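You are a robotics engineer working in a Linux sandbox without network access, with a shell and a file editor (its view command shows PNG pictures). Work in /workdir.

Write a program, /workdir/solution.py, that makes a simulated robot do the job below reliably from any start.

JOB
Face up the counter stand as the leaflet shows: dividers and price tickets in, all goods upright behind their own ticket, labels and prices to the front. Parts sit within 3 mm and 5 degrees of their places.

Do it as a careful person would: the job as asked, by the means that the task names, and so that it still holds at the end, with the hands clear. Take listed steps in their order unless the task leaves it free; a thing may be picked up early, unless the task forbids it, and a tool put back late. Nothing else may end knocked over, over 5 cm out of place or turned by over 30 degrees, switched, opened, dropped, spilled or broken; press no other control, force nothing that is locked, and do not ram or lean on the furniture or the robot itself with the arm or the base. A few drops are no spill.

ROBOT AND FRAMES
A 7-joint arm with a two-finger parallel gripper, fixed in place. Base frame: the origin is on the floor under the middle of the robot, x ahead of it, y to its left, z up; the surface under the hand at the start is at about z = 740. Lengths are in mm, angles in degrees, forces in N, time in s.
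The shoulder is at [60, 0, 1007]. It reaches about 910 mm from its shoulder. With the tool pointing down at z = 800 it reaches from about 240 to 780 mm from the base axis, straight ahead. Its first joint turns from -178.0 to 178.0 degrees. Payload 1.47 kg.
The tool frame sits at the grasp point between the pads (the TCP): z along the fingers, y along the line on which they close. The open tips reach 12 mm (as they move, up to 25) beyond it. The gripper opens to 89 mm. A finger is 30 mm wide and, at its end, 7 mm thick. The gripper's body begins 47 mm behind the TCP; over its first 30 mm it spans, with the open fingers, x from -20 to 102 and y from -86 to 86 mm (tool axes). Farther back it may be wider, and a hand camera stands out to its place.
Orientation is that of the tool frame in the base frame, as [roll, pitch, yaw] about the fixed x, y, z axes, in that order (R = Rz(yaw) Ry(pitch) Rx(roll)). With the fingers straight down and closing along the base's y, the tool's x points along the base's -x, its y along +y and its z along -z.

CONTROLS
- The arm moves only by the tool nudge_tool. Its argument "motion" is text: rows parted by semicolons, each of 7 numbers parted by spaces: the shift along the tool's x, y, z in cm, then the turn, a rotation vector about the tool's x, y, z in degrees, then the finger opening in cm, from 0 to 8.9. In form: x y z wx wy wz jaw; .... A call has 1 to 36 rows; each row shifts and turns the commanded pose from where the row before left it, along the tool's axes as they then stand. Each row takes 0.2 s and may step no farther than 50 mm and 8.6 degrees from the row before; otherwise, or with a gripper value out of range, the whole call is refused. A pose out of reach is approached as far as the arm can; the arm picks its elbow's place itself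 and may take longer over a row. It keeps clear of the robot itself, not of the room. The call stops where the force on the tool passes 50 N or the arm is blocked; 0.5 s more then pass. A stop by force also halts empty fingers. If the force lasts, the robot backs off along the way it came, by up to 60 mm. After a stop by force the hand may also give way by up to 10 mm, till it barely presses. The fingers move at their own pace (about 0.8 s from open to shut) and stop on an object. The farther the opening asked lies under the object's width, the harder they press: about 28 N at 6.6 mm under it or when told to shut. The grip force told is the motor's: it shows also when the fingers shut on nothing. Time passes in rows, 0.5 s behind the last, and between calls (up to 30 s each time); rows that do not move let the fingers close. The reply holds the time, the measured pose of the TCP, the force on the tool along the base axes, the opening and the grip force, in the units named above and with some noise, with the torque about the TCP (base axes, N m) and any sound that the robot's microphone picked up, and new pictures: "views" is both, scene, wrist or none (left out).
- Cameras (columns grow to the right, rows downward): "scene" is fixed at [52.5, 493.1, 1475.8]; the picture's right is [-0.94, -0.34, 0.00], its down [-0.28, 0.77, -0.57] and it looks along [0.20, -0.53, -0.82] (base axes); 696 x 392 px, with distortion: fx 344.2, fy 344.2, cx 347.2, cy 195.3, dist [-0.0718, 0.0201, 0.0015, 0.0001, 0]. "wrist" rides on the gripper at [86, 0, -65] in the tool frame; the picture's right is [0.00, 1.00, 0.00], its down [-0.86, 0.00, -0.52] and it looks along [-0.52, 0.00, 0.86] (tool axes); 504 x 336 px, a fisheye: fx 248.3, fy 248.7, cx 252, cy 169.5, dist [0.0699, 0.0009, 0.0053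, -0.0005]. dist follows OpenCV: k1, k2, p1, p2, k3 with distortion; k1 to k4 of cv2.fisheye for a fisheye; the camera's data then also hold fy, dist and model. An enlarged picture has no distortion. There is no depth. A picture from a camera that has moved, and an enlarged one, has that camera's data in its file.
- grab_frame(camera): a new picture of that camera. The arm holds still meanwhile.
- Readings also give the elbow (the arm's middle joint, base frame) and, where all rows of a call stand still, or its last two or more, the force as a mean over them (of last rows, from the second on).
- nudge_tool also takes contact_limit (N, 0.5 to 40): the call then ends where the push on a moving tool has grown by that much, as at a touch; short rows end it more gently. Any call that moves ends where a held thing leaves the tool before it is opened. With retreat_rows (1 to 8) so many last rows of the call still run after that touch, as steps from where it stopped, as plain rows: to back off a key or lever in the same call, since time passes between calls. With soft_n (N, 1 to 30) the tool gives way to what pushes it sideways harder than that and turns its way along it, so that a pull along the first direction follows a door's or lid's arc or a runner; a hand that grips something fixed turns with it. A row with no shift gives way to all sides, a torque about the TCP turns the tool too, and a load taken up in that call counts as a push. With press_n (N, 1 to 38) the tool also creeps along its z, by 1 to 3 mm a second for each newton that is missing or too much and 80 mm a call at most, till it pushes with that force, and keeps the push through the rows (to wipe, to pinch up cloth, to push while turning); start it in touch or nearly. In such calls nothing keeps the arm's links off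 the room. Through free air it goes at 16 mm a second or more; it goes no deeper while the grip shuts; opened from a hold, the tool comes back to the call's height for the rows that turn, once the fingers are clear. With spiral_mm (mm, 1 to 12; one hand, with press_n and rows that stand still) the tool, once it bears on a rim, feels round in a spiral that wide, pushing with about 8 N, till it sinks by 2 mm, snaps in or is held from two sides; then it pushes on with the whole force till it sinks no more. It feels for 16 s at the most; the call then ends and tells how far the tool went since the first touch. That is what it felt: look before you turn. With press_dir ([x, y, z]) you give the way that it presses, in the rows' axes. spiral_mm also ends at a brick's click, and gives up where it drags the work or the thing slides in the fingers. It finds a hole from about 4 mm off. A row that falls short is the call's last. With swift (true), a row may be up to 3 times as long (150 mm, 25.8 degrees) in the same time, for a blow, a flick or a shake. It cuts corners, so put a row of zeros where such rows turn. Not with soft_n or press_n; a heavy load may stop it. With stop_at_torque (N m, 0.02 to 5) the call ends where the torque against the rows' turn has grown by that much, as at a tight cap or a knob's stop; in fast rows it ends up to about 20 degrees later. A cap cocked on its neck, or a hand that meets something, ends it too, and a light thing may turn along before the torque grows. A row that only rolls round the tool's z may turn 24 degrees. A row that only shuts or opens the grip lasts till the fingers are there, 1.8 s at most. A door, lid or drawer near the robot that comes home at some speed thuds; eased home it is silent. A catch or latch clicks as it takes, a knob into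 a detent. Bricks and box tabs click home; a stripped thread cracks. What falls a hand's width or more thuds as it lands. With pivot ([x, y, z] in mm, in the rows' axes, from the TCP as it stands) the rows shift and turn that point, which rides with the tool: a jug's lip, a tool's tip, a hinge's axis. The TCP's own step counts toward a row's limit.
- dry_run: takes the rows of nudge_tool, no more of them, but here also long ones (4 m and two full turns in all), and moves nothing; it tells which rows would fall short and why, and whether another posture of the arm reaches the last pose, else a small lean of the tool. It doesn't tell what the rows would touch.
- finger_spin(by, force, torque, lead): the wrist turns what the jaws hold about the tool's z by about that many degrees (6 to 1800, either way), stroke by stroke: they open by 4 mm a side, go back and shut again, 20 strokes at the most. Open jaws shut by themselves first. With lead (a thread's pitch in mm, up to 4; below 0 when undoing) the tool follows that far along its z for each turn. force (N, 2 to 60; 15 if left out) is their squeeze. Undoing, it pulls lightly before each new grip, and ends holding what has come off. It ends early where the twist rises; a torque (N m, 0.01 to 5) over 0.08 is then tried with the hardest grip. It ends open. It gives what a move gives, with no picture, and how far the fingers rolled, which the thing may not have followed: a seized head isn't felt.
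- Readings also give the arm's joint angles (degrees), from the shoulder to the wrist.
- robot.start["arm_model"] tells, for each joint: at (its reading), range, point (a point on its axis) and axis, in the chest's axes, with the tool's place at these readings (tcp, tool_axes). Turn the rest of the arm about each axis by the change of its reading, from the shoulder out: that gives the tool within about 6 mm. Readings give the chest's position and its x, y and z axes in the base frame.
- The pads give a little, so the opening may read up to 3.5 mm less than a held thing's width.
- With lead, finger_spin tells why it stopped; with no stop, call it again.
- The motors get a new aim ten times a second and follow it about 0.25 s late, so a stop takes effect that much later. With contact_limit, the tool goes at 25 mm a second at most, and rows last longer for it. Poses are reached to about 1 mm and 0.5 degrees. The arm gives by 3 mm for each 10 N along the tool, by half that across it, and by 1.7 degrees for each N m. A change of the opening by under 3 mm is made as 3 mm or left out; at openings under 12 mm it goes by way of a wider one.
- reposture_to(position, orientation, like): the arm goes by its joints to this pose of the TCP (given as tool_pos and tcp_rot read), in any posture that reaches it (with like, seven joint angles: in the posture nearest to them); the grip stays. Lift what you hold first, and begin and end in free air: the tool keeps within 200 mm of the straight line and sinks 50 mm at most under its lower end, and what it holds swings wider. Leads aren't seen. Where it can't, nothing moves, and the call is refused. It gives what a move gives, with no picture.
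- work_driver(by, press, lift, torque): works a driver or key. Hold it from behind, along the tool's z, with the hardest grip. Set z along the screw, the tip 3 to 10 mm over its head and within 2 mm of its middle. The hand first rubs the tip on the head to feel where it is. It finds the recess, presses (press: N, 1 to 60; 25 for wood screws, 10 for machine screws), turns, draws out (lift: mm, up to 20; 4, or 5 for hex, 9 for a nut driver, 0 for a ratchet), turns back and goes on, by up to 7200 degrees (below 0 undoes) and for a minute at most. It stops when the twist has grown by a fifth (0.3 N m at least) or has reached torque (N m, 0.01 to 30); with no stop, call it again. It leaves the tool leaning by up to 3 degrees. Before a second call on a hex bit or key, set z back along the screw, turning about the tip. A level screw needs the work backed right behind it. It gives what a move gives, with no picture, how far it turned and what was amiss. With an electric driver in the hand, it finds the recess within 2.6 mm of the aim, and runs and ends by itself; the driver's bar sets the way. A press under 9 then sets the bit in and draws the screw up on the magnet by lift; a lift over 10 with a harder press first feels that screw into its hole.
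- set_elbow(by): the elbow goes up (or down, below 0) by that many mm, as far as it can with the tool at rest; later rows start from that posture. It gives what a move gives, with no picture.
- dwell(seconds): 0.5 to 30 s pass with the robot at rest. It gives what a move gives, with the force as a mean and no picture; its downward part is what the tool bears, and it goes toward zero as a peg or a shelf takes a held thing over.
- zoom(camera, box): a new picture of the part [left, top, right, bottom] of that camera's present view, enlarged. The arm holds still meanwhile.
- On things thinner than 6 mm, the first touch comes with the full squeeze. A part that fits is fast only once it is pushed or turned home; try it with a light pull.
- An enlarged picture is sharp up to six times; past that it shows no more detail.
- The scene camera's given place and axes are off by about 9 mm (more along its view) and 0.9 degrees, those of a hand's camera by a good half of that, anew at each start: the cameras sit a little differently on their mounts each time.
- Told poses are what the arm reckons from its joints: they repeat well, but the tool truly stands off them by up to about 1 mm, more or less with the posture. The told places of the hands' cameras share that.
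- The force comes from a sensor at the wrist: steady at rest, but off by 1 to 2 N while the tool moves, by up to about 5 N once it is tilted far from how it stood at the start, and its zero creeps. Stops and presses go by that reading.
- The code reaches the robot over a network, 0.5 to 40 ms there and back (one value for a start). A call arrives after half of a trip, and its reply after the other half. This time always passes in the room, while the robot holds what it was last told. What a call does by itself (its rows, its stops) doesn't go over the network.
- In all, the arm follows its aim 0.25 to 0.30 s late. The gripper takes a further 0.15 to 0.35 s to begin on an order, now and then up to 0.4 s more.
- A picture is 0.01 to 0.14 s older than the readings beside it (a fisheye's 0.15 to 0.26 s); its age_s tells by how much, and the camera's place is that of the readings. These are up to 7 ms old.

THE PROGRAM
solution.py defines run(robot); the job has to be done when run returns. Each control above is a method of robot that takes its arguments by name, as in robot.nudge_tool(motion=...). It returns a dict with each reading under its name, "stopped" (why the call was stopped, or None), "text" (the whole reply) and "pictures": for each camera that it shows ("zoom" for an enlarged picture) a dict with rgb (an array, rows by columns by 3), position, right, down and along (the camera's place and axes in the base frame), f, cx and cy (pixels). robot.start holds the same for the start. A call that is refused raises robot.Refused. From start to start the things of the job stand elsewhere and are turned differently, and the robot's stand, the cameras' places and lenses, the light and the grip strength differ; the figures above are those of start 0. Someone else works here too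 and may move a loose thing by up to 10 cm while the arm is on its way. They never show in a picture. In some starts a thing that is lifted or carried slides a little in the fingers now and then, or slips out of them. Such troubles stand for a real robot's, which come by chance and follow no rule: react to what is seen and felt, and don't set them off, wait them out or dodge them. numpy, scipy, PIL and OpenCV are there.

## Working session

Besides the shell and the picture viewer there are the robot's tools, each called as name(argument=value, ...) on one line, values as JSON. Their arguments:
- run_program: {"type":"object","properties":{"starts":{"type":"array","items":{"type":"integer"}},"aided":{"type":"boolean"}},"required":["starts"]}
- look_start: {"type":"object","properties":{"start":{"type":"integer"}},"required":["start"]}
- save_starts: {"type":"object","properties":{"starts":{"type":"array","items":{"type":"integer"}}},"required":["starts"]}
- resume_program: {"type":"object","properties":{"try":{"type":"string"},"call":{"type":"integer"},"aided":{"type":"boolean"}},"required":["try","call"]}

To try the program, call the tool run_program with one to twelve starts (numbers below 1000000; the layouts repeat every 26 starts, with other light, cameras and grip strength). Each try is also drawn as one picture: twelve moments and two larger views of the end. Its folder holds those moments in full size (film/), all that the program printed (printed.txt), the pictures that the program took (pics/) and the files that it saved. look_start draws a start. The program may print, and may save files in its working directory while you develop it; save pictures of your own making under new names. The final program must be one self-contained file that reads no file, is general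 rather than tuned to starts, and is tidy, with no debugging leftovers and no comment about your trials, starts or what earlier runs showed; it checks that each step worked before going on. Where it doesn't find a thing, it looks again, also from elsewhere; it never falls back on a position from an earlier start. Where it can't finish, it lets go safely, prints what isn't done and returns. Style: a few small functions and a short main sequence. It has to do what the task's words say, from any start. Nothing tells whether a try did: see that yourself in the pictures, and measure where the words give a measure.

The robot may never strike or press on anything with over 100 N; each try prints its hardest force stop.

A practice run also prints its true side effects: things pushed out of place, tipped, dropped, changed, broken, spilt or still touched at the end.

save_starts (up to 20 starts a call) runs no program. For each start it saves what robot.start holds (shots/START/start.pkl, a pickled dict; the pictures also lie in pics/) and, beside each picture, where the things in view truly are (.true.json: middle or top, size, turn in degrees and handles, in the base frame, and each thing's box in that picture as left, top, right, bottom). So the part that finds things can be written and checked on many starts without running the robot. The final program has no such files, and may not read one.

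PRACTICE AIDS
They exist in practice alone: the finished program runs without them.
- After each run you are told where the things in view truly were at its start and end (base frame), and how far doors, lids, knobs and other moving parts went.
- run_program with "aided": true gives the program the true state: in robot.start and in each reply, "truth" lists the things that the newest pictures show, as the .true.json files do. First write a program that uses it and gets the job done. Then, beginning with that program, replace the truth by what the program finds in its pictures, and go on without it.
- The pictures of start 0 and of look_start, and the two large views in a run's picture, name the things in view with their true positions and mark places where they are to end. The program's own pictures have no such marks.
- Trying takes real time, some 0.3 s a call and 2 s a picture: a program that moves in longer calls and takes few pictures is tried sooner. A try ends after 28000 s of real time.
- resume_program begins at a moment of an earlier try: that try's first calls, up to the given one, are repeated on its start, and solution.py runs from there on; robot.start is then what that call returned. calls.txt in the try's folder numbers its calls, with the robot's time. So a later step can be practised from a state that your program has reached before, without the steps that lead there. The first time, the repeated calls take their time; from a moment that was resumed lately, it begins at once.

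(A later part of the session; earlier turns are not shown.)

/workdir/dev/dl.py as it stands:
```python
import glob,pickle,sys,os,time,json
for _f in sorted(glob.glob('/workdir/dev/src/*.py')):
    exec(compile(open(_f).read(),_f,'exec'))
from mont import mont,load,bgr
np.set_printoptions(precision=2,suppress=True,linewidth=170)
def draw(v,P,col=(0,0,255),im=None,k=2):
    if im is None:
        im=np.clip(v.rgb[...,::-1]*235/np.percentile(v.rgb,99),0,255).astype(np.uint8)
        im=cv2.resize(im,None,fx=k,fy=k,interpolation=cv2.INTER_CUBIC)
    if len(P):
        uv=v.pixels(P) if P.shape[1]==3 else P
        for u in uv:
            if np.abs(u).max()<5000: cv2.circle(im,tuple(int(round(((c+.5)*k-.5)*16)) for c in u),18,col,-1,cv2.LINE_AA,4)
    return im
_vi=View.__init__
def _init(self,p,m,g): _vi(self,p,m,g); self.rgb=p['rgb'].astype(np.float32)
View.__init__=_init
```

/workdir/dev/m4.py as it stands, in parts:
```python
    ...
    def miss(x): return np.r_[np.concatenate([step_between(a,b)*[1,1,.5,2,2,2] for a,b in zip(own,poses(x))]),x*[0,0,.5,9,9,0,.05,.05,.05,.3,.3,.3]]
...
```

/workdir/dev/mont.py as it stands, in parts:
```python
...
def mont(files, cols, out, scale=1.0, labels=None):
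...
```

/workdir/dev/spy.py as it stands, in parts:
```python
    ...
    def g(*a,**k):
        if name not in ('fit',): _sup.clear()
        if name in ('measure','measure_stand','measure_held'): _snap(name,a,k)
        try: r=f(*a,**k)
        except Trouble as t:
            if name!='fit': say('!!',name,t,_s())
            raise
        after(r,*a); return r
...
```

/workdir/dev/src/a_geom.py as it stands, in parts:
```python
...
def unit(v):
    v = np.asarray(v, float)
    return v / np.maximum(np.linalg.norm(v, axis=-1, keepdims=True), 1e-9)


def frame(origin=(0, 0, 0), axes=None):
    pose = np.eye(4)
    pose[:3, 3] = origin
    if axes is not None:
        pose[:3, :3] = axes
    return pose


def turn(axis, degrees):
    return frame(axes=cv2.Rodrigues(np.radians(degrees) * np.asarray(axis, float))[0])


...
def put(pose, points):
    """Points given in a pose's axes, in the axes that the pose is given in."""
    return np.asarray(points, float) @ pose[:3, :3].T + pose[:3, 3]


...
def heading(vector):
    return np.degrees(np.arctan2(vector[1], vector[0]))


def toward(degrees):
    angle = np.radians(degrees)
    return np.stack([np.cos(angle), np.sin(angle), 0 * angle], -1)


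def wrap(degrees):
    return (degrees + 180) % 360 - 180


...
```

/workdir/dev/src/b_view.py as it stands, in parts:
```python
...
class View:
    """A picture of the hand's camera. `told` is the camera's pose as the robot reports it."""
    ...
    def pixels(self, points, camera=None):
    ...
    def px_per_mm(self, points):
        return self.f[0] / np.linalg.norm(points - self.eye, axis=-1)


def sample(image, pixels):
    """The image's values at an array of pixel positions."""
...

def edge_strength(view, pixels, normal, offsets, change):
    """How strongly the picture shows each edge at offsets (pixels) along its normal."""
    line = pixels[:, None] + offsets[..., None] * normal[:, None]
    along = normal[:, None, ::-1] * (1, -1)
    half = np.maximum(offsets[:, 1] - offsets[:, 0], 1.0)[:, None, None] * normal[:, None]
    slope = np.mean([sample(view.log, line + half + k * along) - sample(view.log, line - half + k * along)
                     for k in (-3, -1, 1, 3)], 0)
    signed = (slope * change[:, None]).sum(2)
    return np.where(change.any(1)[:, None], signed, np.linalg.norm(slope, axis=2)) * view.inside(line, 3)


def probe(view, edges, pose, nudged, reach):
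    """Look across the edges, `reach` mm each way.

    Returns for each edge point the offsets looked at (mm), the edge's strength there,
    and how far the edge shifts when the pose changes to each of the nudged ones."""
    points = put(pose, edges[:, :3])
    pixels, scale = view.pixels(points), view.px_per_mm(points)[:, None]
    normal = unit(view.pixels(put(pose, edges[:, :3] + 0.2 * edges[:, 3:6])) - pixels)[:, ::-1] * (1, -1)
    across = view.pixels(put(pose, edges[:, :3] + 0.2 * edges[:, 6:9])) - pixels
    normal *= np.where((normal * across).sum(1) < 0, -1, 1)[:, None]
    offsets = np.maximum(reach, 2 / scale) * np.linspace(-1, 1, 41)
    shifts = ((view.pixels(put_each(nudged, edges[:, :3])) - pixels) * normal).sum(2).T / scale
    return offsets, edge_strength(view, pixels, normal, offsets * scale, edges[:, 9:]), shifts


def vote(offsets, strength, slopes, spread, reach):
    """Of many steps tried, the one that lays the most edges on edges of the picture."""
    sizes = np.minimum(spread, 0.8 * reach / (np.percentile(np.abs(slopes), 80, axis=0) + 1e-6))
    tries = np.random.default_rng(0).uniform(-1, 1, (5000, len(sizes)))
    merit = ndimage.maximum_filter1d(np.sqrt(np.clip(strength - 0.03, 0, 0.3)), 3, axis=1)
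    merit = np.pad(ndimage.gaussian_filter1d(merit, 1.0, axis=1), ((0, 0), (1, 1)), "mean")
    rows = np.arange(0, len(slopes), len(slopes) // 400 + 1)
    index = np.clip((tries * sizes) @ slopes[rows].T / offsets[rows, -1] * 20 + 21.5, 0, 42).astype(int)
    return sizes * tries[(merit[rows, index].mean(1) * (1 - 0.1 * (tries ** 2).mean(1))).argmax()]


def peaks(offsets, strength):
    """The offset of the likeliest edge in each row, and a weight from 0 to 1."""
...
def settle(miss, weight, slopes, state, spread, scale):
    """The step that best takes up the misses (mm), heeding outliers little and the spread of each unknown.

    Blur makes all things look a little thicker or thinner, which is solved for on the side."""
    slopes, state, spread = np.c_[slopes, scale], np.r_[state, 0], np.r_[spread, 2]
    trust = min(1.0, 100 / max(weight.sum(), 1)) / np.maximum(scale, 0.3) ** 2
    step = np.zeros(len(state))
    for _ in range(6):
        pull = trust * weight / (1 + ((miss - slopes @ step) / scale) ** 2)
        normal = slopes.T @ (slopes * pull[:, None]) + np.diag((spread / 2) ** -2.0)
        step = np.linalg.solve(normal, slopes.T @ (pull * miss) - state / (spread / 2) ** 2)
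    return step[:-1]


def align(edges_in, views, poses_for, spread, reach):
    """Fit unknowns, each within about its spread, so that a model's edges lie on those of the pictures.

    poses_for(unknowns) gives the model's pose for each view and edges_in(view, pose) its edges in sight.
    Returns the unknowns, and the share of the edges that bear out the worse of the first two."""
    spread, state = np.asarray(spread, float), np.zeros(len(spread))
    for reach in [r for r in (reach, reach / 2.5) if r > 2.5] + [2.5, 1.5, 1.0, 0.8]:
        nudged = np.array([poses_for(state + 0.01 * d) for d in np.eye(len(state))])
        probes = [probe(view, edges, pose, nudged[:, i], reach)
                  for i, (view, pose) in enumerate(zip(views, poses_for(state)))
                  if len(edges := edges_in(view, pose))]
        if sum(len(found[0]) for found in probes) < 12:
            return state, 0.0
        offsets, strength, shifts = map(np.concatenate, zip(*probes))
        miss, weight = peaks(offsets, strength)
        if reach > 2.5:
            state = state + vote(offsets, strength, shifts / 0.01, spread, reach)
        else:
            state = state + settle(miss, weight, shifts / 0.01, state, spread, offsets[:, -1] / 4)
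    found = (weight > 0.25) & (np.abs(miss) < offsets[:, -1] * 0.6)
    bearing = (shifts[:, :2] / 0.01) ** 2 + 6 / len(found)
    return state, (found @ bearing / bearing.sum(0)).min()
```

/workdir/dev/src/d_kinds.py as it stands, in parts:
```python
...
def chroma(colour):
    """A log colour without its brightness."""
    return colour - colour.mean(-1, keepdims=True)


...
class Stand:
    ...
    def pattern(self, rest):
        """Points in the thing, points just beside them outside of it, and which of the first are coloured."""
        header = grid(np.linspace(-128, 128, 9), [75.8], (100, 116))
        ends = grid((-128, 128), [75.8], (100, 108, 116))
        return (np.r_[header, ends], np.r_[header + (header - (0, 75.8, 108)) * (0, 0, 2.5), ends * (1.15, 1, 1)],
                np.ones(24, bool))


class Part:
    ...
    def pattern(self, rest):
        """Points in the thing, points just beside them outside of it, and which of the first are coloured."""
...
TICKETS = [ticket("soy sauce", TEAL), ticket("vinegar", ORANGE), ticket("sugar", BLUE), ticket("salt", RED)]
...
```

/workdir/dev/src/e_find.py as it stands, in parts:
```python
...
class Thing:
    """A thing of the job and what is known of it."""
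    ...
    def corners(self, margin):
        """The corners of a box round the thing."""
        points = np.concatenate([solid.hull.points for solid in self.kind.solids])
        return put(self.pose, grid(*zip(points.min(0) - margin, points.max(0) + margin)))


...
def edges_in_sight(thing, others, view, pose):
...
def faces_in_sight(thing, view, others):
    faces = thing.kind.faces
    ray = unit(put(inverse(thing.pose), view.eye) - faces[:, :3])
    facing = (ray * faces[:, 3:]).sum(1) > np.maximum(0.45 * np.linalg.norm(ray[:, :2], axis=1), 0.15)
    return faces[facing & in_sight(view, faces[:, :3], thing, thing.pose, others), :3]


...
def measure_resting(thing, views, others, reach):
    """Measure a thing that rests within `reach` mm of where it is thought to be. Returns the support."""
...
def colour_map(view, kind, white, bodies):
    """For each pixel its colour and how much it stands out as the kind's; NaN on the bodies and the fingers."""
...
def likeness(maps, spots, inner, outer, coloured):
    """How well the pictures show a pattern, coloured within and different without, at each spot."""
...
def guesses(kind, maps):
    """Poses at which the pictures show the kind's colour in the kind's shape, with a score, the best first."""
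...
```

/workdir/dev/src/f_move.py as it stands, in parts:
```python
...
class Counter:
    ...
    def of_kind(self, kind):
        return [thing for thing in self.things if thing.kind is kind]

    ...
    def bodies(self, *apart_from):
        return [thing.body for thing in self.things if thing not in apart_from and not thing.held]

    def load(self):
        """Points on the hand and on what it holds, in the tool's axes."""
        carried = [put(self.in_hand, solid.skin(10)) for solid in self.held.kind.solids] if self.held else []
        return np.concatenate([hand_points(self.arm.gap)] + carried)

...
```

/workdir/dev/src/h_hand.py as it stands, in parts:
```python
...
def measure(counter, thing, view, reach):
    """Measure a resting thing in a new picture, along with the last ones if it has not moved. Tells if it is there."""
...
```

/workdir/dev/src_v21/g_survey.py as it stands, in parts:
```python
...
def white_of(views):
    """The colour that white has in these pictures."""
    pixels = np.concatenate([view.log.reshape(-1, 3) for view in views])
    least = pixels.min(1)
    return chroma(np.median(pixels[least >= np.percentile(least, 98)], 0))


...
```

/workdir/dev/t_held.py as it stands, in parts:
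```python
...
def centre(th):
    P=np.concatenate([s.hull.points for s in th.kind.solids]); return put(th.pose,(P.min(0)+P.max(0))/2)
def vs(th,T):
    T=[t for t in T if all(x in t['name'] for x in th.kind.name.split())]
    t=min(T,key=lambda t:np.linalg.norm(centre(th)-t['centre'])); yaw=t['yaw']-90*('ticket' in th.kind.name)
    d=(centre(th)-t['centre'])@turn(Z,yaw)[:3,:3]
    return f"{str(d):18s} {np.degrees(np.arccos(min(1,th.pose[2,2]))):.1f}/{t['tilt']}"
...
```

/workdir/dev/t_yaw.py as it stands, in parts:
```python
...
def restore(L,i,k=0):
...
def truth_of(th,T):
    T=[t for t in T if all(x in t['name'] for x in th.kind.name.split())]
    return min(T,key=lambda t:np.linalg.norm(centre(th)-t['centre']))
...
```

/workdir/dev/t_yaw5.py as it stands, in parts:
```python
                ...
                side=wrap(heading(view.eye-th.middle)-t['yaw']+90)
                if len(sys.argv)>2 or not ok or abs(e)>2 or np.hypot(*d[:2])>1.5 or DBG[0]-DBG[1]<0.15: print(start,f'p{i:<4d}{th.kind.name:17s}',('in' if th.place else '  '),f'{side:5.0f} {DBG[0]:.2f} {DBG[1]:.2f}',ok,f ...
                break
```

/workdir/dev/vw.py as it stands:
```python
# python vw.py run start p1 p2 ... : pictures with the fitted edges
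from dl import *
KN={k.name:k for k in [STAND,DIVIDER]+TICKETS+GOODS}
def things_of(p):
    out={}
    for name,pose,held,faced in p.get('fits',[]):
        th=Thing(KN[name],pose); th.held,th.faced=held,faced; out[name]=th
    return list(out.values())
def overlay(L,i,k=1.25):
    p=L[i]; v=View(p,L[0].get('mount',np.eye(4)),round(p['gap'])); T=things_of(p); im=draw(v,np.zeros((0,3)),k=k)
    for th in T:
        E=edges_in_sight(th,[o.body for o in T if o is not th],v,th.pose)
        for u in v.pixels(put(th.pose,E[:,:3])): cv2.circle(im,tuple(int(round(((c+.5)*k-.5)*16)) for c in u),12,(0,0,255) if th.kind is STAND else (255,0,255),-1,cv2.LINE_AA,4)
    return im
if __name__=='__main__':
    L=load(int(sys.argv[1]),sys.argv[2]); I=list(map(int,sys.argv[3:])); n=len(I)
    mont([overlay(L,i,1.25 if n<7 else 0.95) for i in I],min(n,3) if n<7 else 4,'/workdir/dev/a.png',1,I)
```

View /workdir/dev/a.png

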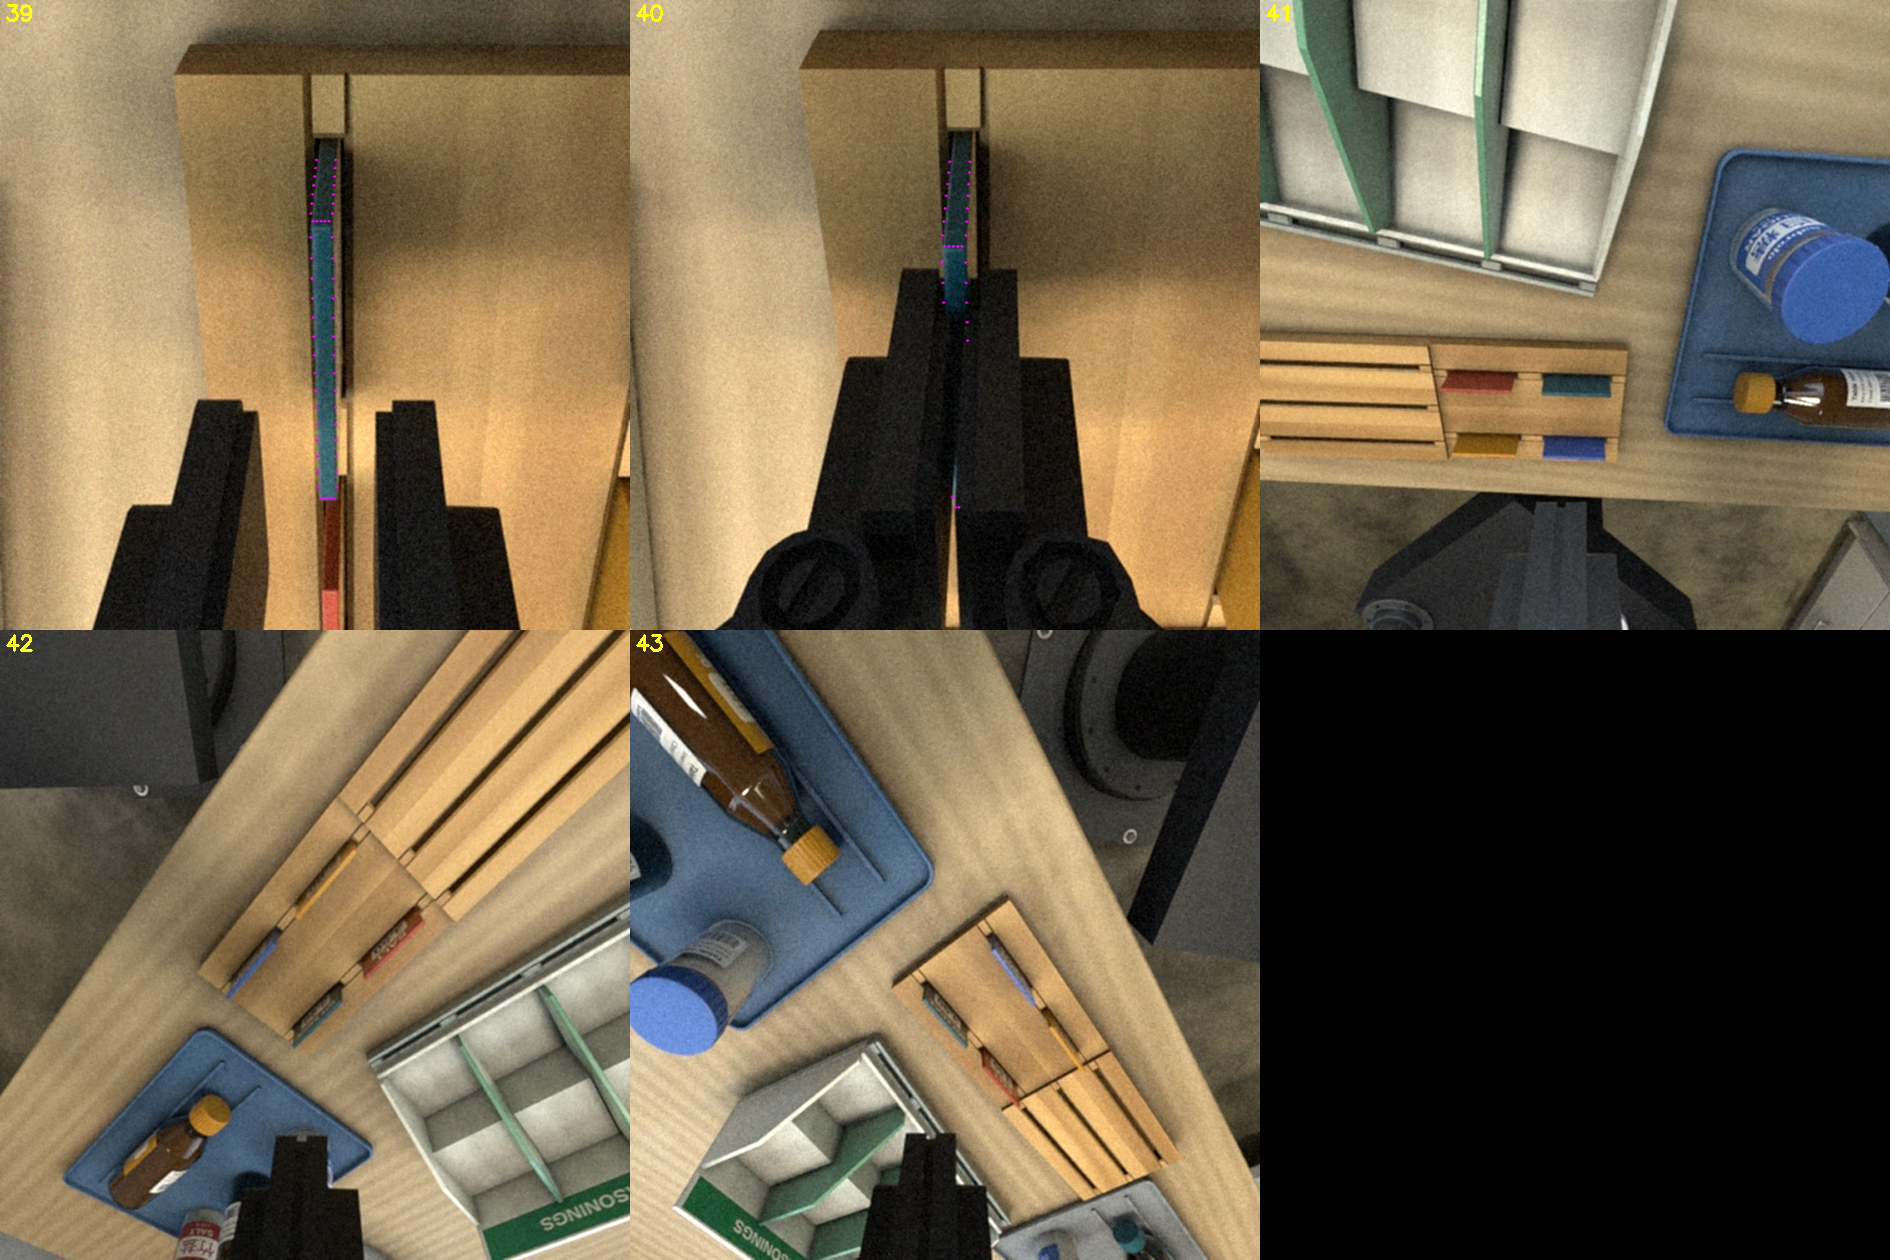

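```bash
cd /workdir/dev; cat t_find.py | head -40; cat > t_f2.py <<'EOF'
from t_yaw import *
L=load(24,27); M=L[0]['mount']; V=lambda n:View(L[n],M,round(L[n]['gap']))
c,_,_,_=restore(L,39); white=white_of([V(n) for n in range(1,6) if L[n]['cam']=='wrist'][:4])
kind=TICKETS[0]; true=c.of_kind(kind)[0]; c.things.remove(true)
alike=[t.body for t in c.things if unit(chroma(t.kind.colour))@unit(chroma(kind.colour))>0.9]
for vs_ in ([41,42,43],[41],[42],[43]):
    views=[V(n) for n in vs_]; maps=[(v,colour_map(v,kind,white,alike)) for v in views]
    for score,pose in itertools.islice(guesses(kind,maps),3):
        th=Thing(kind,pose); s=measure_resting(th,views,c.bodies(),8); print(vs_,f'{score:.2f} {s:.2f}',th.middle-true.middle)
    i,o,col=kind.pattern(frame()); print('   true',likeness(maps,true.pose[None,:3,3],i@true.pose[:3,:3].T,o@true.pose[:3,:3].T,col))
EOF
python t_f2.py
```

```text
from dl import *
import m4
KINDS=[(STAND,1)]+[(k,2) for k in GOODS[::-1]]+[(DIVIDER,3)]+[(k,1) for k in TICKETS]
SETS=[(13,s) for s in (14,2,4,21,7,20)]+[(14,s) for s in (26,27,29,31,32,35,36,37)]
def truths(L):
    T=[]
    for p in L:
        for t in p['truth'] or []:
            if not any(t['name']==u['name'] and np.linalg.norm(np.subtract(t['centre'],u['centre']))<10 for u in T): T.append(t)
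    return T
def match(kind,T):
    w=kind.name.split(); return [t for t in T if all(x in t['name'] for x in w)]
def centre(th):
    P=np.concatenate([s.hull.points for s in th.kind.solids]); return put(th.pose,(P.min(0)+P.max(0))/2)
def true_thing(kind,t):
    P=np.concatenate([s.hull.points for s in kind.solids]); c=(P.min(0)+P.max(0))/2
    R=turn(Z,t['yaw']-90*('ticket' in kind.name))
    if t['tilt']>45: R=turn(Z,t['yaw'])@turn(X,90)
    return Thing(kind,frame(t['centre'])@R@frame(-c))
def data(r,s):
    L=load(r,s); f=f'/tmp/mount_{r}_{s}.npy'
    if 'mount' in L[0]: M=L[0]['mount']
    elif os.path.exists(f): M=np.load(f)
    else: M=m4.calib(L)[0]; np.save(f,M)
    W=lambda *tags,M=M:[View(p,M,89) for p in L if p['tag'] in tags]
    return W,truths(L),white_of(W('survey'))
def report(kind,n,V,T,white,known):
    t0=time.time()
    alike = [thing.body for thing in known if unit(chroma(thing.kind.colour)) @ unit(chroma(kind.colour)) > 0.93]
    maps=[(v,colour_map(v,kind,white,alike)) for v in V]
    G=list(itertools.islice(guesses(kind,kind.rests[:1] if 'jar' in kind.name else kind.rests,maps),5+3*n)); t1=time.time(); s=''; best={}
    for sc,g in G:
        th=Thing(kind,g); sup=measure_resting(th,V,[k.body for k in known],8,read=False); tt=match(kind,T)
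        d=[np.linalg.norm(centre(th)-t['centre']) for t in tt]; j=int(np.argmin(d))
        s+=f' {sc*100:.0f}/{sup*100:.0f}'+('' if th.upright else 'L')+(f'[{j}:{d[j]:.0f}]' if d[j]<20 else '')
        if d[j]<20 and sc*sup**2>best.get(j,(0,))[0]: best[j]=(sc*sup**2,th)
    known+=[b[1] for b in best.values()]
    print(f'{kind.name[:12]:12s} {t1-t0:.0f}+{time.time()-t1:.0f}s',s)
if __name__=='__main__':
  for r,s in SETS:
[41, 42, 43] 0.31 0.57 [ 118.4 -161.8   -0. ]
[41, 42, 43] 0.31 0.56 [ 118.5 -161.8   -0.1]
[41, 42, 43] 0.27 0.59 [ 143.9 -182.7   -0.1]
   true [0.2]
[41] 0.49 0.55 [ 0.7 -0.8 -0. ]
[41] 0.49 0.55 [ 0.7 -0.8 -0. ]
[41] 0.33 0.21 [ 20.4 -10.9  -0. ]
   true [0.4]
[42] 0.21 0.43 [  94.6 -134.4   -0. ]
[42] 0.21 0.43 [  94.6 -134.4   -0. ]
[42] 0.21 0.59 [ 108.2 -151.4   -0. ]
   true [0.1]
[43] 0.36 0.72 [ 128.6 -171.3   -0. ]
[43] 0.36 0.61 [ 126.6 -169.4   -0. ]
[43] 0.30 0.67 [ 106.7 -137.5   -0. ]
   true [0.]
```

```bash
cd /workdir/dev; cat > t_hue.py <<'EOF'
from t_yaw import *
for run,start in ((24,27),(24,30),(24,31)):
    L=load(run,start); out=''
    for i in range(len(L)):
        for k,s in enumerate(L[i].get('calls',[])):
            if s['name']=='measure' and s['args'][2]==2 and 'ticket' in s['things'][s['args'][0][1]][0]:
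                c,name,(th,view,reach),kw=restore(L,i,k)
                P=faces_in_sight(th,view,c.bodies(th)); seen=sample(view.log,view.pixels(put(th.pose,P)))
                light=seen.mean(1)-seen.mean(); hue=unit(-light@chroma(seen))
                print(start,i,f'{th.kind.name:17s}',bool(th.place),f'{wrap(heading(view.eye-th.middle)-heading(th.pose[:3,0])):.0f}',np.degrees(np.arccos([hue@unit(chroma(t.colour)) for t in TICKETS])).round())
EOF
python t_hue.py; python vw.py 24 30 14 15 51 153
```

```text
27 38 soy sauce ticket  False 19 [ 79.  63. 108. 101.]
30 43 soy sauce ticket  False 6 [ 44.  98.  73. 135.]
30 50 soy sauce ticket  True 1 [  1. 142.  29. 180.]
30 52 vinegar ticket    False 170 [103. 115.  74.  78.]
30 59 vinegar ticket    True 1 [138.   3. 168.  41.]
30 60 sugar ticket      False 7 [ 43. 176.  13. 138.]
30 67 sugar ticket      True 2 [ 32. 173.   2. 149.]
30 68 salt ticket       False 6 [160.  19. 170.  19.]
30 75 salt ticket       True 1 [167.  26. 163.  12.]
31 38 soy sauce ticket  False 35 [ 57.  84.  87. 122.]
31 45 soy sauce ticket  True -1 [  1. 142.  29. 180.]
31 46 vinegar ticket    False 5 [139.   3. 168.  41.]
31 53 vinegar ticket    True -0 [137.   4. 167.  42.]
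31 54 sugar ticket      False 35 [ 46. 173.  16. 135.]
31 61 sugar ticket      True -0 [ 33. 174.   3. 148.]
31 62 salt ticket       False 35 [163.  22. 167.  16.]
31 69 salt ticket       True -15 [168.  27. 162.  11.]
```

View /workdir/dev/a.png

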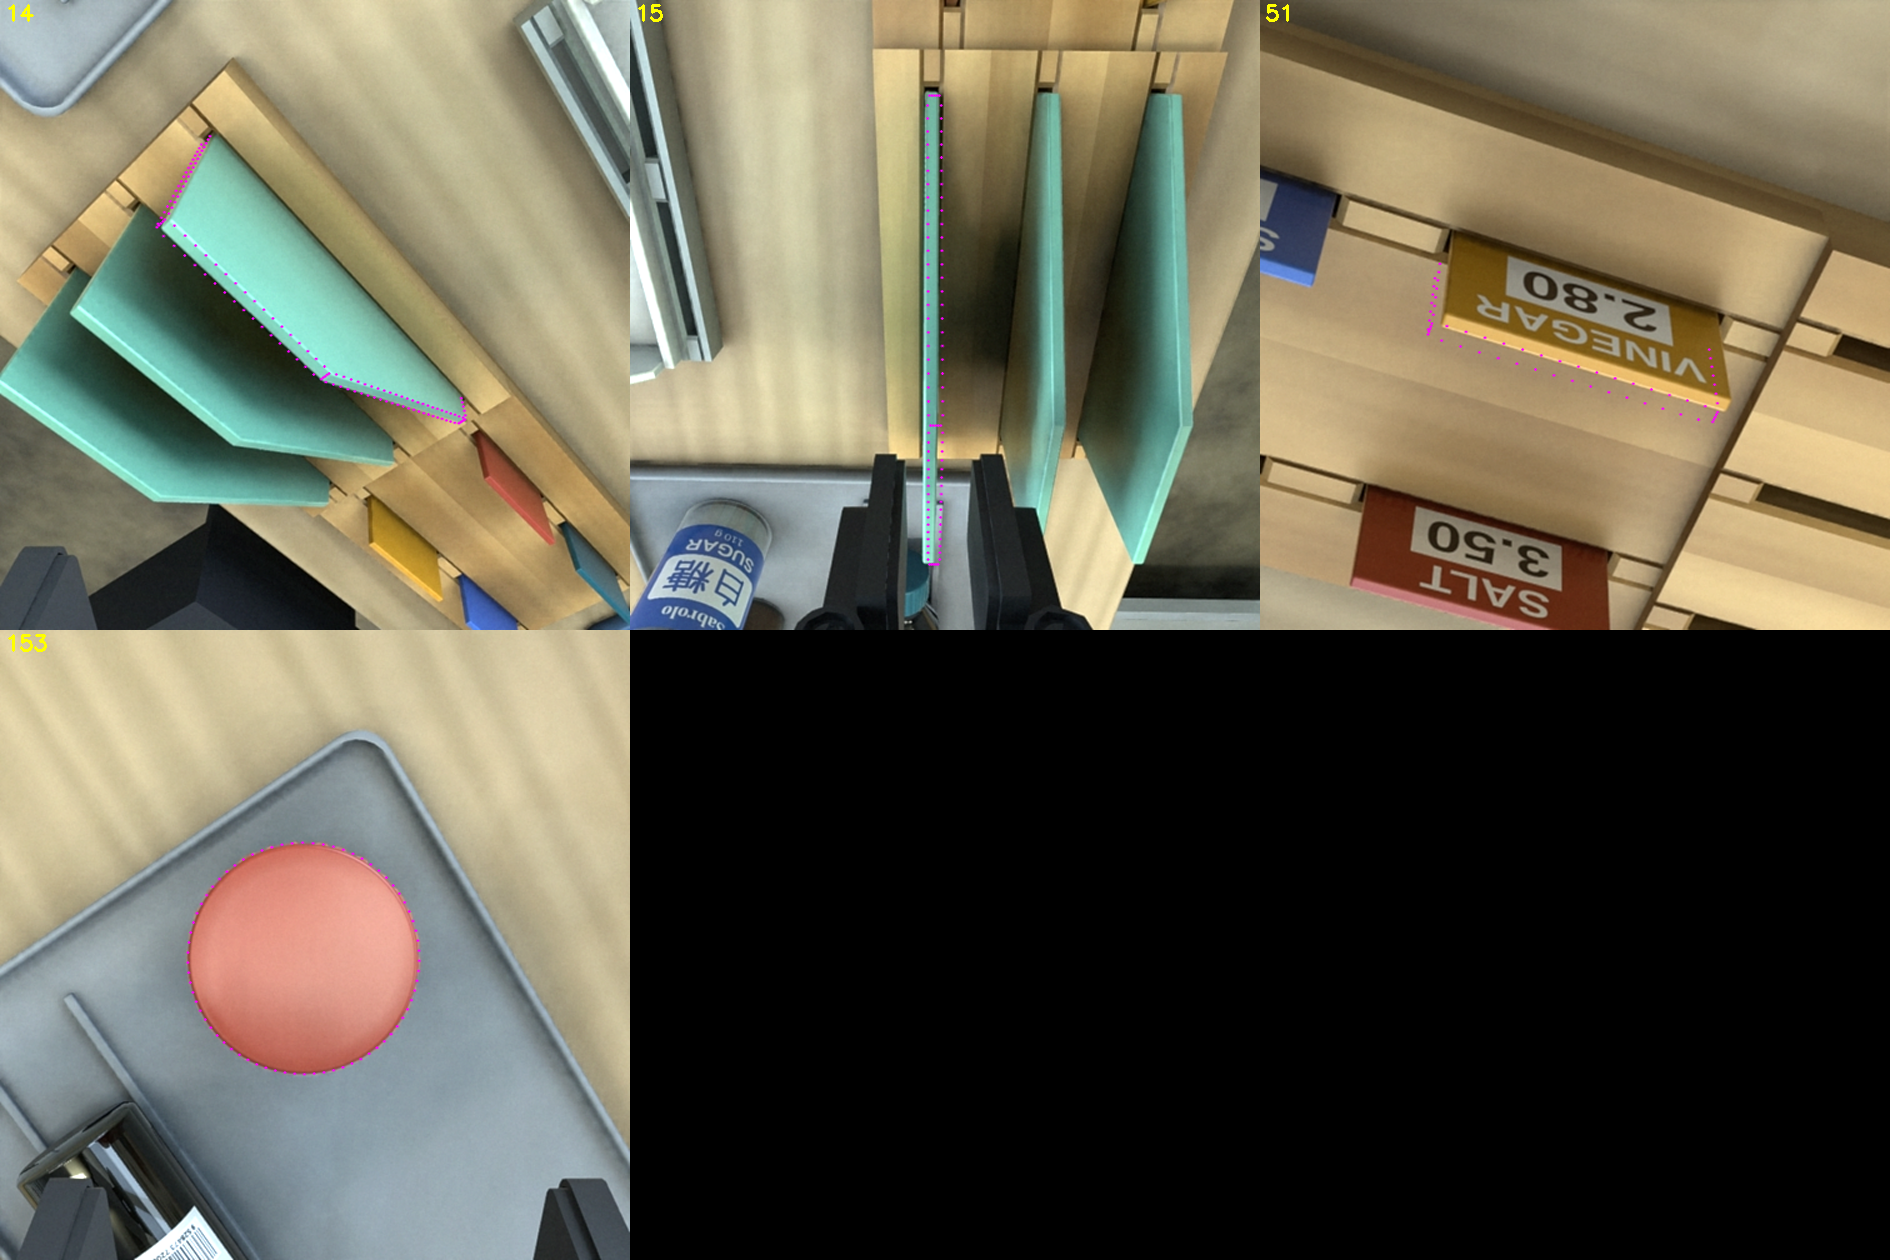

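```bash
cd /workdir/dev; cat > t_dbg.py <<'EOF'
from t_yaw import *
L=load(24,30); ims=[]
_al=align
def align(e,v,p,s,r):
    out=_al(e,v,p,s,r); print('   align',r,out); return out
import t_yaw; g=measure.__globals__; g['align']=align
for i in (15,51):
    c,name,(th,view,reach),kw=restore(L,i); t=truth_of(th,L[i]['truth']); print(i,vs(th,L[i]['truth']))
    measure_resting(th,[view],c.bodies(th),reach); print(vs(th,L[i]['truth']))
    E=edges_in_sight(th,c.bodies(th),view,th.pose); off,st,sh=probe(view,E,th.pose,np.array([th.pose]),0.8); miss,w=peaks(off,st); ok=(w>.25)&(abs(miss)<off[:,-1]*.6)
    im=draw(view,put(th.pose,E[ok,:3]),(0,255,0),k=3); draw(view,put(th.pose,E[~ok,:3]),(0,0,255),im,k=3)
    uv=view.pixels(th.corners(4)).clip(0)*3; a,b=uv.min(0).astype(int),uv.max(0).astype(int); im=im[a[1]:b[1],a[0]:b[0]]; ims.append(im if im.shape[1]>im.shape[0] else np.ascontiguousarray(np.rot90(im)))
mont(ims,1,'a.png')
EOF
python t_dbg.py
```

```text
15 [-1.4 -0.3  0.1]   0.0/0
   align 0 (array([ 1.6, -1.1,  0. , -0. ,  0. , -0.8]), np.float64(0.030640857761366998))
   align 6.5 (array([ 1.6, -1.1,  0. , -0. ,  0. , -0.8]), np.float64(0.030640368976137502))
[ 0.3 -1.4  0.1]   0.0/0
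51 [-1.9  2.1  0. ]   0.0/0
   align 0 (array([-0.4, -2.6,  0. , -0. , -0. ,  0.7]), np.float64(0.4326085931040702))
   align 10.4 (array([ 5. , -0.3, -0. ,  0. ,  0. , -0. ]), np.float64(0.3328037888152795))
[-2.4 -0.5  0. ]   0.0/0
```

View /workdir/dev/a.png

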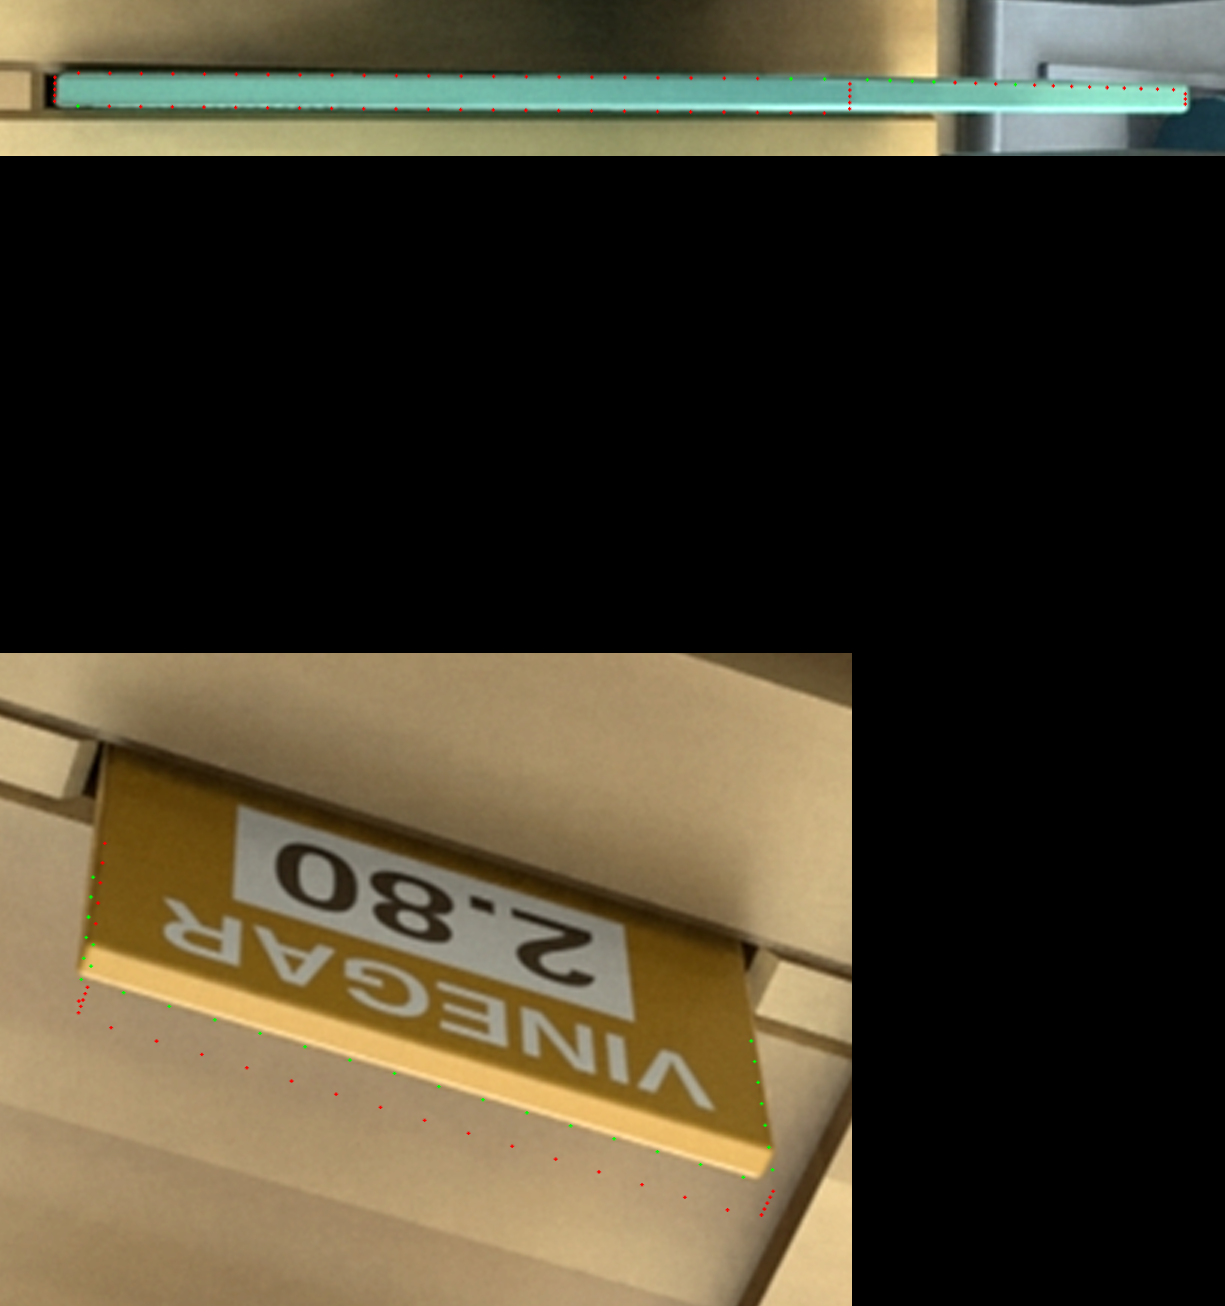

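```bash
cd /workdir/dev; cat > t_rob.py <<'EOF'
# robustness of measure(): perturbed starts on logged pictures
from t_yaw import *
g=measure.__globals__
def collect(runs):
    D=[]
    for run,start in runs:
        L=load(run,start)
        for i in range(len(L)):
            for k,s in enumerate(L[i].get('calls',[])):
                if s['name']=='measure':
                    c,name,(th,view,reach),kw=restore(L,i,k); t=truth_of(th,L[i]['truth'])
                    if np.linalg.norm(centre(th)-t['centre'])<12: D.append((start,i,c,th,view,reach,t))
                    break
    return D
def test(D,n=3,show=True):
    rng=np.random.default_rng(1); bad=0; S=[]; t0=time.time()
    for start,i,c,th,view,reach,t in D:
        p0=th.pose.copy(); out=''; flag=False; f0=th.faced
        if reach==8: th.faced=False
        for _ in range(n):
            r=(3 if reach==8 else 1.2)*(0.3 if th.place and isinstance(th.kind,Plate) else 1)
            th.pose=p0; d=(t['centre']-centre(th))*(1,1,0) if not (th.place and isinstance(th.kind,Plate)) else np.zeros(3)
            th.pose=frame(d+np.r_[rng.uniform(-r,r,2),0])@frame(th.middle)@turn(Z,rng.uniform(-r,r)*0.7)@frame(-th.middle)@p0
            s=measure_resting(th,[view],c.bodies(th),reach); e=np.linalg.norm((centre(th)-t['centre'])[:2]); S.append((s,e))
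            out+=f' {s:.2f}/{e:.1f}'; b=s<0.5 or e>2.4; flag|=b; bad+=b
        th.pose=p0; th.faced=f0
        if flag and show: print(start,i,th.kind.name,reach,bool(th.place),out)
    S=np.array(S); print('bad',bad,'of',len(S),'support pct',np.percentile(S[:,0],(5,20,50)).round(2).tolist(),'err',np.percentile(S[:,1],(50,90,98)).round(2).tolist(),f'{time.time()-t0:.0f}s')
def false_support(D):
    rng=np.random.default_rng(2); S=[]
    for start,i,c,th,view,reach,t in D:
        p0=th.pose.copy(); f0=th.faced; th.faced=False
        th.pose=frame(rng.uniform(18,30)*toward(rng.uniform(0,360)))@p0
        S.append(measure_resting(th,[view],c.bodies(th),reach)); th.pose=p0; th.faced=f0
    print('false: over 0.5',(np.array(S)>0.5).sum(),'of',len(S),np.percentile(S,(50,90,98)).round(2).tolist())
if __name__=='__main__':
    D=collect(eval(sys.argv[1])); test(D); false_support(D)
EOF
python t_rob.py "[(24,27),(24,30),(24,31)]"
```

```text
30 14 divider 8 False  0.59/1.4 0.48/1.5 0.57/1.4
30 15 divider 5 False  0.03/1.5 0.03/1.4 0.03/1.4
30 20 divider 5 False  0.50/1.3 0.49/1.3 0.49/1.3
30 35 divider 8 False  0.77/2.9 0.77/2.9 0.77/2.9
30 51 vinegar ticket 8 False  0.81/1.3 0.33/3.5 0.81/1.3
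31 46 vinegar ticket 8 False  0.40/2.0 0.96/1.3 0.96/1.3
bad 11 of 333 support pct [0.59, 0.69, 0.8] err [0.97, 1.54, 2.13] 24s
false: over 0.5 4 of 111 [0.17, 0.31, 0.52]
```

```bash
cd /workdir/dev; cat > t_rob2.py <<'EOF'
from t_rob import *
D=collect([(24,27),(24,30),(24,31)]); D=[d for d in D if isinstance(d[3].kind,Plate)]
src=open('src/b_view.py').read()
def variant(*subs):
    s=src[src.index('def edge_strength'):]
    for a,b in subs: assert a in s,a; s=s.replace(a,b)
    exec(s,g); print('==',[b[:70] for a,b in subs]); test(D,8,True); false_support(D)
A=('np.where(change.any(1)[:, None], signed, np.linalg.norm(slope, axis=2))','np.minimum(np.where(change.any(1)[:, None], 2 * signed, np.inf), np.linalg.norm(slope, axis=2))')
variant(A)
variant(A,('(5000, len(sizes))','(15000, len(sizes))'))
EOF
python t_rob2.py
```

```text
== ['np.minimum(np.where(change.any(1)[:, None], 2 * signed, np.inf), np.li']
30 15 divider 5 False  0.31/0.3 0.14/1.5 0.30/0.7 0.13/1.5 0.30/0.3 0.23/1.5 0.30/0.5 0.13/1.5
30 35 divider 8 False  0.76/2.9 0.77/2.9 0.77/2.9 0.78/2.9 0.78/2.9 0.78/2.9 0.76/0.9 0.77/2.9
31 14 divider 8 False  0.70/1.8 0.64/3.0 0.85/1.7 0.74/1.8 0.75/1.8 0.69/1.8 0.69/1.8 0.69/1.7
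31 30 divider 8 False  0.54/0.8 0.72/0.9 0.52/0.8 0.52/0.8 0.52/0.8 0.70/2.5 0.53/0.8 0.73/0.8
bad 17 of 448 support pct [0.62, 0.71, 0.82] err [1.08, 1.57, 2.31] 21s
false: over 0.5 4 of 56 [0.19, 0.39, 0.61]
== ['np.minimum(np.where(change.any(1)[:, None], 2 * signed, np.inf), np.li', '(15000, len(sizes))']
30 15 divider 5 False  0.31/0.3 0.14/1.5 0.30/0.7 0.13/1.5 0.30/0.3 0.23/1.5 0.30/0.5 0.13/1.5
30 35 divider 8 False  0.77/2.9 0.77/2.9 0.77/2.9 0.78/2.9 0.78/2.9 0.78/2.9 0.76/0.9 0.77/2.9
31 14 divider 8 False  0.69/1.8 0.64/3.0 0.85/1.7 0.75/1.8 0.75/1.8 0.69/1.8 0.68/1.8 0.75/1.8
31 30 divider 8 False  0.54/0.8 0.72/0.9 0.52/0.8 0.50/0.8 0.51/0.8 0.70/2.5 0.53/0.8 0.73/0.8
31 46 vinegar ticket 8 False  0.71/2.0 1.00/1.1 1.00/1.2 1.00/1.2 1.00/1.2 1.00/1.2 1.00/1.2 0.29/3.2
bad 18 of 448 support pct [0.62, 0.71, 0.82] err [1.08, 1.57, 2.55] 29s
false: over 0.5 4 of 56 [0.19, 0.43, 0.6]
```

```bash
cd /workdir/dev; cat > t_dbg.py <<'EOF'
from t_yaw import *
np.set_printoptions(precision=2)
L=load(24,30)
c,name,(th,view,reach),kw=restore(L,15)
measure_resting(th,[view],c.bodies(th),reach)
E=edges_in_sight(th,c.bodies(th),view,th.pose); off,st,sh=probe(view,E,th.pose,np.array([th.pose]),0.8); miss,w=peaks(off,st)
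print(view.px_per_mm(th.middle),view.size,view.f)
for k in range(0,len(E),9): print(E[k,:3],E[k,9:],off[k,-1].round(2),miss[k].round(2),w[k].round(2),st[k,::5])
k=len(E)//2; P=put(th.pose,[[x,-30,57.2] for x in np.arange(-4,4.1,0.5)]); print(sample(view.rgb,view.pixels(P)).round().T)
EOF
python t_dbg.py
```

```text
2.2706213850832144 [504 504] [393.2 393.2]
[-2.   66.47 85.  ] [ 0.7  -0.71  0.01] 0.9 0.83 0.59 [0.02 0.02 0.03 0.04 0.05 0.07 0.09 0.11 0.12]
[-2.   36.13 85.  ] [ 0.7  -0.71  0.01] 0.8 0.44 0.64 [0.03 0.04 0.06 0.07 0.08 0.1  0.13 0.12 0.12]
[-2.    4.36 81.07] [ 0.7  -0.71  0.01] 0.8 0.39 1.0 [0.03 0.05 0.08 0.12 0.16 0.19 0.21 0.19 0.16]
[ -2.   -24.66  60.87] [ 0.7  -0.71  0.01] 0.8 -0.74 0.0 [0.02 0.03 0.03 0.03 0.05 0.1  0.18 0.21 0.23]
[ -2.   -53.68  40.66] [ 0.7  -0.71  0.01] 0.8 0.6 0.99 [0.05 0.06 0.07 0.08 0.11 0.15 0.17 0.2  0.16]
[-0.73 10.   85.  ] [ 0. -0.  0.] 0.8 0.57 0.31 [0.01 0.   0.01 0.02 0.01 0.01 0.04 0.06 0.05]
[  2.   -50.46  42.91] [ 0.7  -0.71  0.01] 0.8 0.54 0.66 [0.05 0.06 0.06 0.06 0.06 0.08 0.11 0.13 0.12]
[  2.   -21.44  63.11] [ 0.7  -0.71  0.01] 0.8 -0.62 0.33 [0.07 0.07 0.04 0.01 0.02 0.05 0.1  0.14 0.15]
[ 2.    7.58 83.32] [ 0.7  -0.71  0.01] 0.8 0.49 0.98 [0.08 0.04 0.02 0.02 0.1  0.16 0.19 0.17 0.12]
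[[ 32.  32.  28.  20.  41.  54.  57.  57.  57.  58.  57.  69.  43.  28.  36.  64.  75.]
 [ 29.  29.  27.  25.  58.  82.  91.  92.  92.  92.  91. 100.  64.  39.  43.  66.  74.]
 [ 19.  18.  17.  17.  50.  73.  82.  82.  83.  83.  83.  92.  54.  26.  25.  46.  53.]]
```

```bash
cd /workdir/dev; cat > t_rob2.py <<'EOF'
from t_rob import *
D=collect([(24,27),(24,30),(24,31)])
src=open('src/b_view.py').read()
def variant(*subs):
    s=src[src.index('def edge_strength'):]
    for a,b in subs: assert a in s,a; s=s.replace(a,b)
    exec(s,g); print('==',[b[:50] for a,b in subs]); test(D,4,True); false_support(D)
A=('np.where(change.any(1)[:, None], signed, np.linalg.norm(slope, axis=2))','np.minimum(np.where(change.any(1)[:, None], 2 * signed, np.inf), np.linalg.norm(slope, axis=2))')
B=[('    return step[:-1]','    return step[:-1], miss - slopes @ step'),('            state = state + settle(miss, weight, shifts / 0.01, state, spread, offsets[:, -1] / 4)','            step, miss = settle(miss, weight, shifts / 0.01, state, spread, offsets[:, -1] / 4)\n            state = state + step')]
C=[('2 / scale','2.7 / scale'),('offsets[:, -1] * 0.6','offsets[:, -1] * 0.45')]
variant(*B)
variant(A,*B)
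variant(A,*B,*C)
EOF
python t_rob2.py
```

```text
== ['    return step[:-1], miss - slopes @ step', '            step, miss = settle(miss, weight, shif']
30 35 divider 8 False  0.79/2.9 0.79/2.9 0.74/0.9 0.78/2.9
30 51 vinegar ticket 8 False  0.70/2.3 0.69/1.3 0.71/3.5 0.71/3.5
31 22 divider 8 False  0.67/2.5 0.69/0.8 0.64/0.9 0.63/2.3
bad 6 of 444 support pct [0.63, 0.69, 0.81] err [0.98, 1.56, 2.18] 25s
false: over 0.5 4 of 111 [0.18, 0.31, 0.54]
== ['np.minimum(np.where(change.any(1)[:, None], 2 * si', '    return step[:-1], miss - slopes @ step', '            step, miss = settle(miss, weight, shif']
30 35 divider 8 False  0.79/3.0 0.79/2.9 0.85/0.9 0.78/2.9
30 51 vinegar ticket 8 False  0.74/3.5 0.81/1.2 0.75/1.2 0.81/1.2
31 22 divider 8 False  0.66/2.6 0.68/0.8 0.68/0.8 0.65/2.2
bad 5 of 444 support pct [0.65, 0.74, 0.84] err [0.96, 1.56, 2.19] 24s
false: over 0.5 9 of 111 [0.22, 0.38, 0.69]
== ['np.minimum(np.where(change.any(1)[:, None], 2 * si', '    return step[:-1], miss - slopes @ step', '            step, miss = settle(miss, weight, shif', '2.7 / scale', 'offsets[:, -1] * 0.45']
30 35 divider 8 False  0.76/3.0 0.78/2.9 0.83/1.0 0.73/2.8
bad 3 of 444 support pct [0.61, 0.69, 0.8] err [0.97, 1.56, 2.08] 29s
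false: over 0.5 8 of 111 [0.2, 0.35, 0.63]
```

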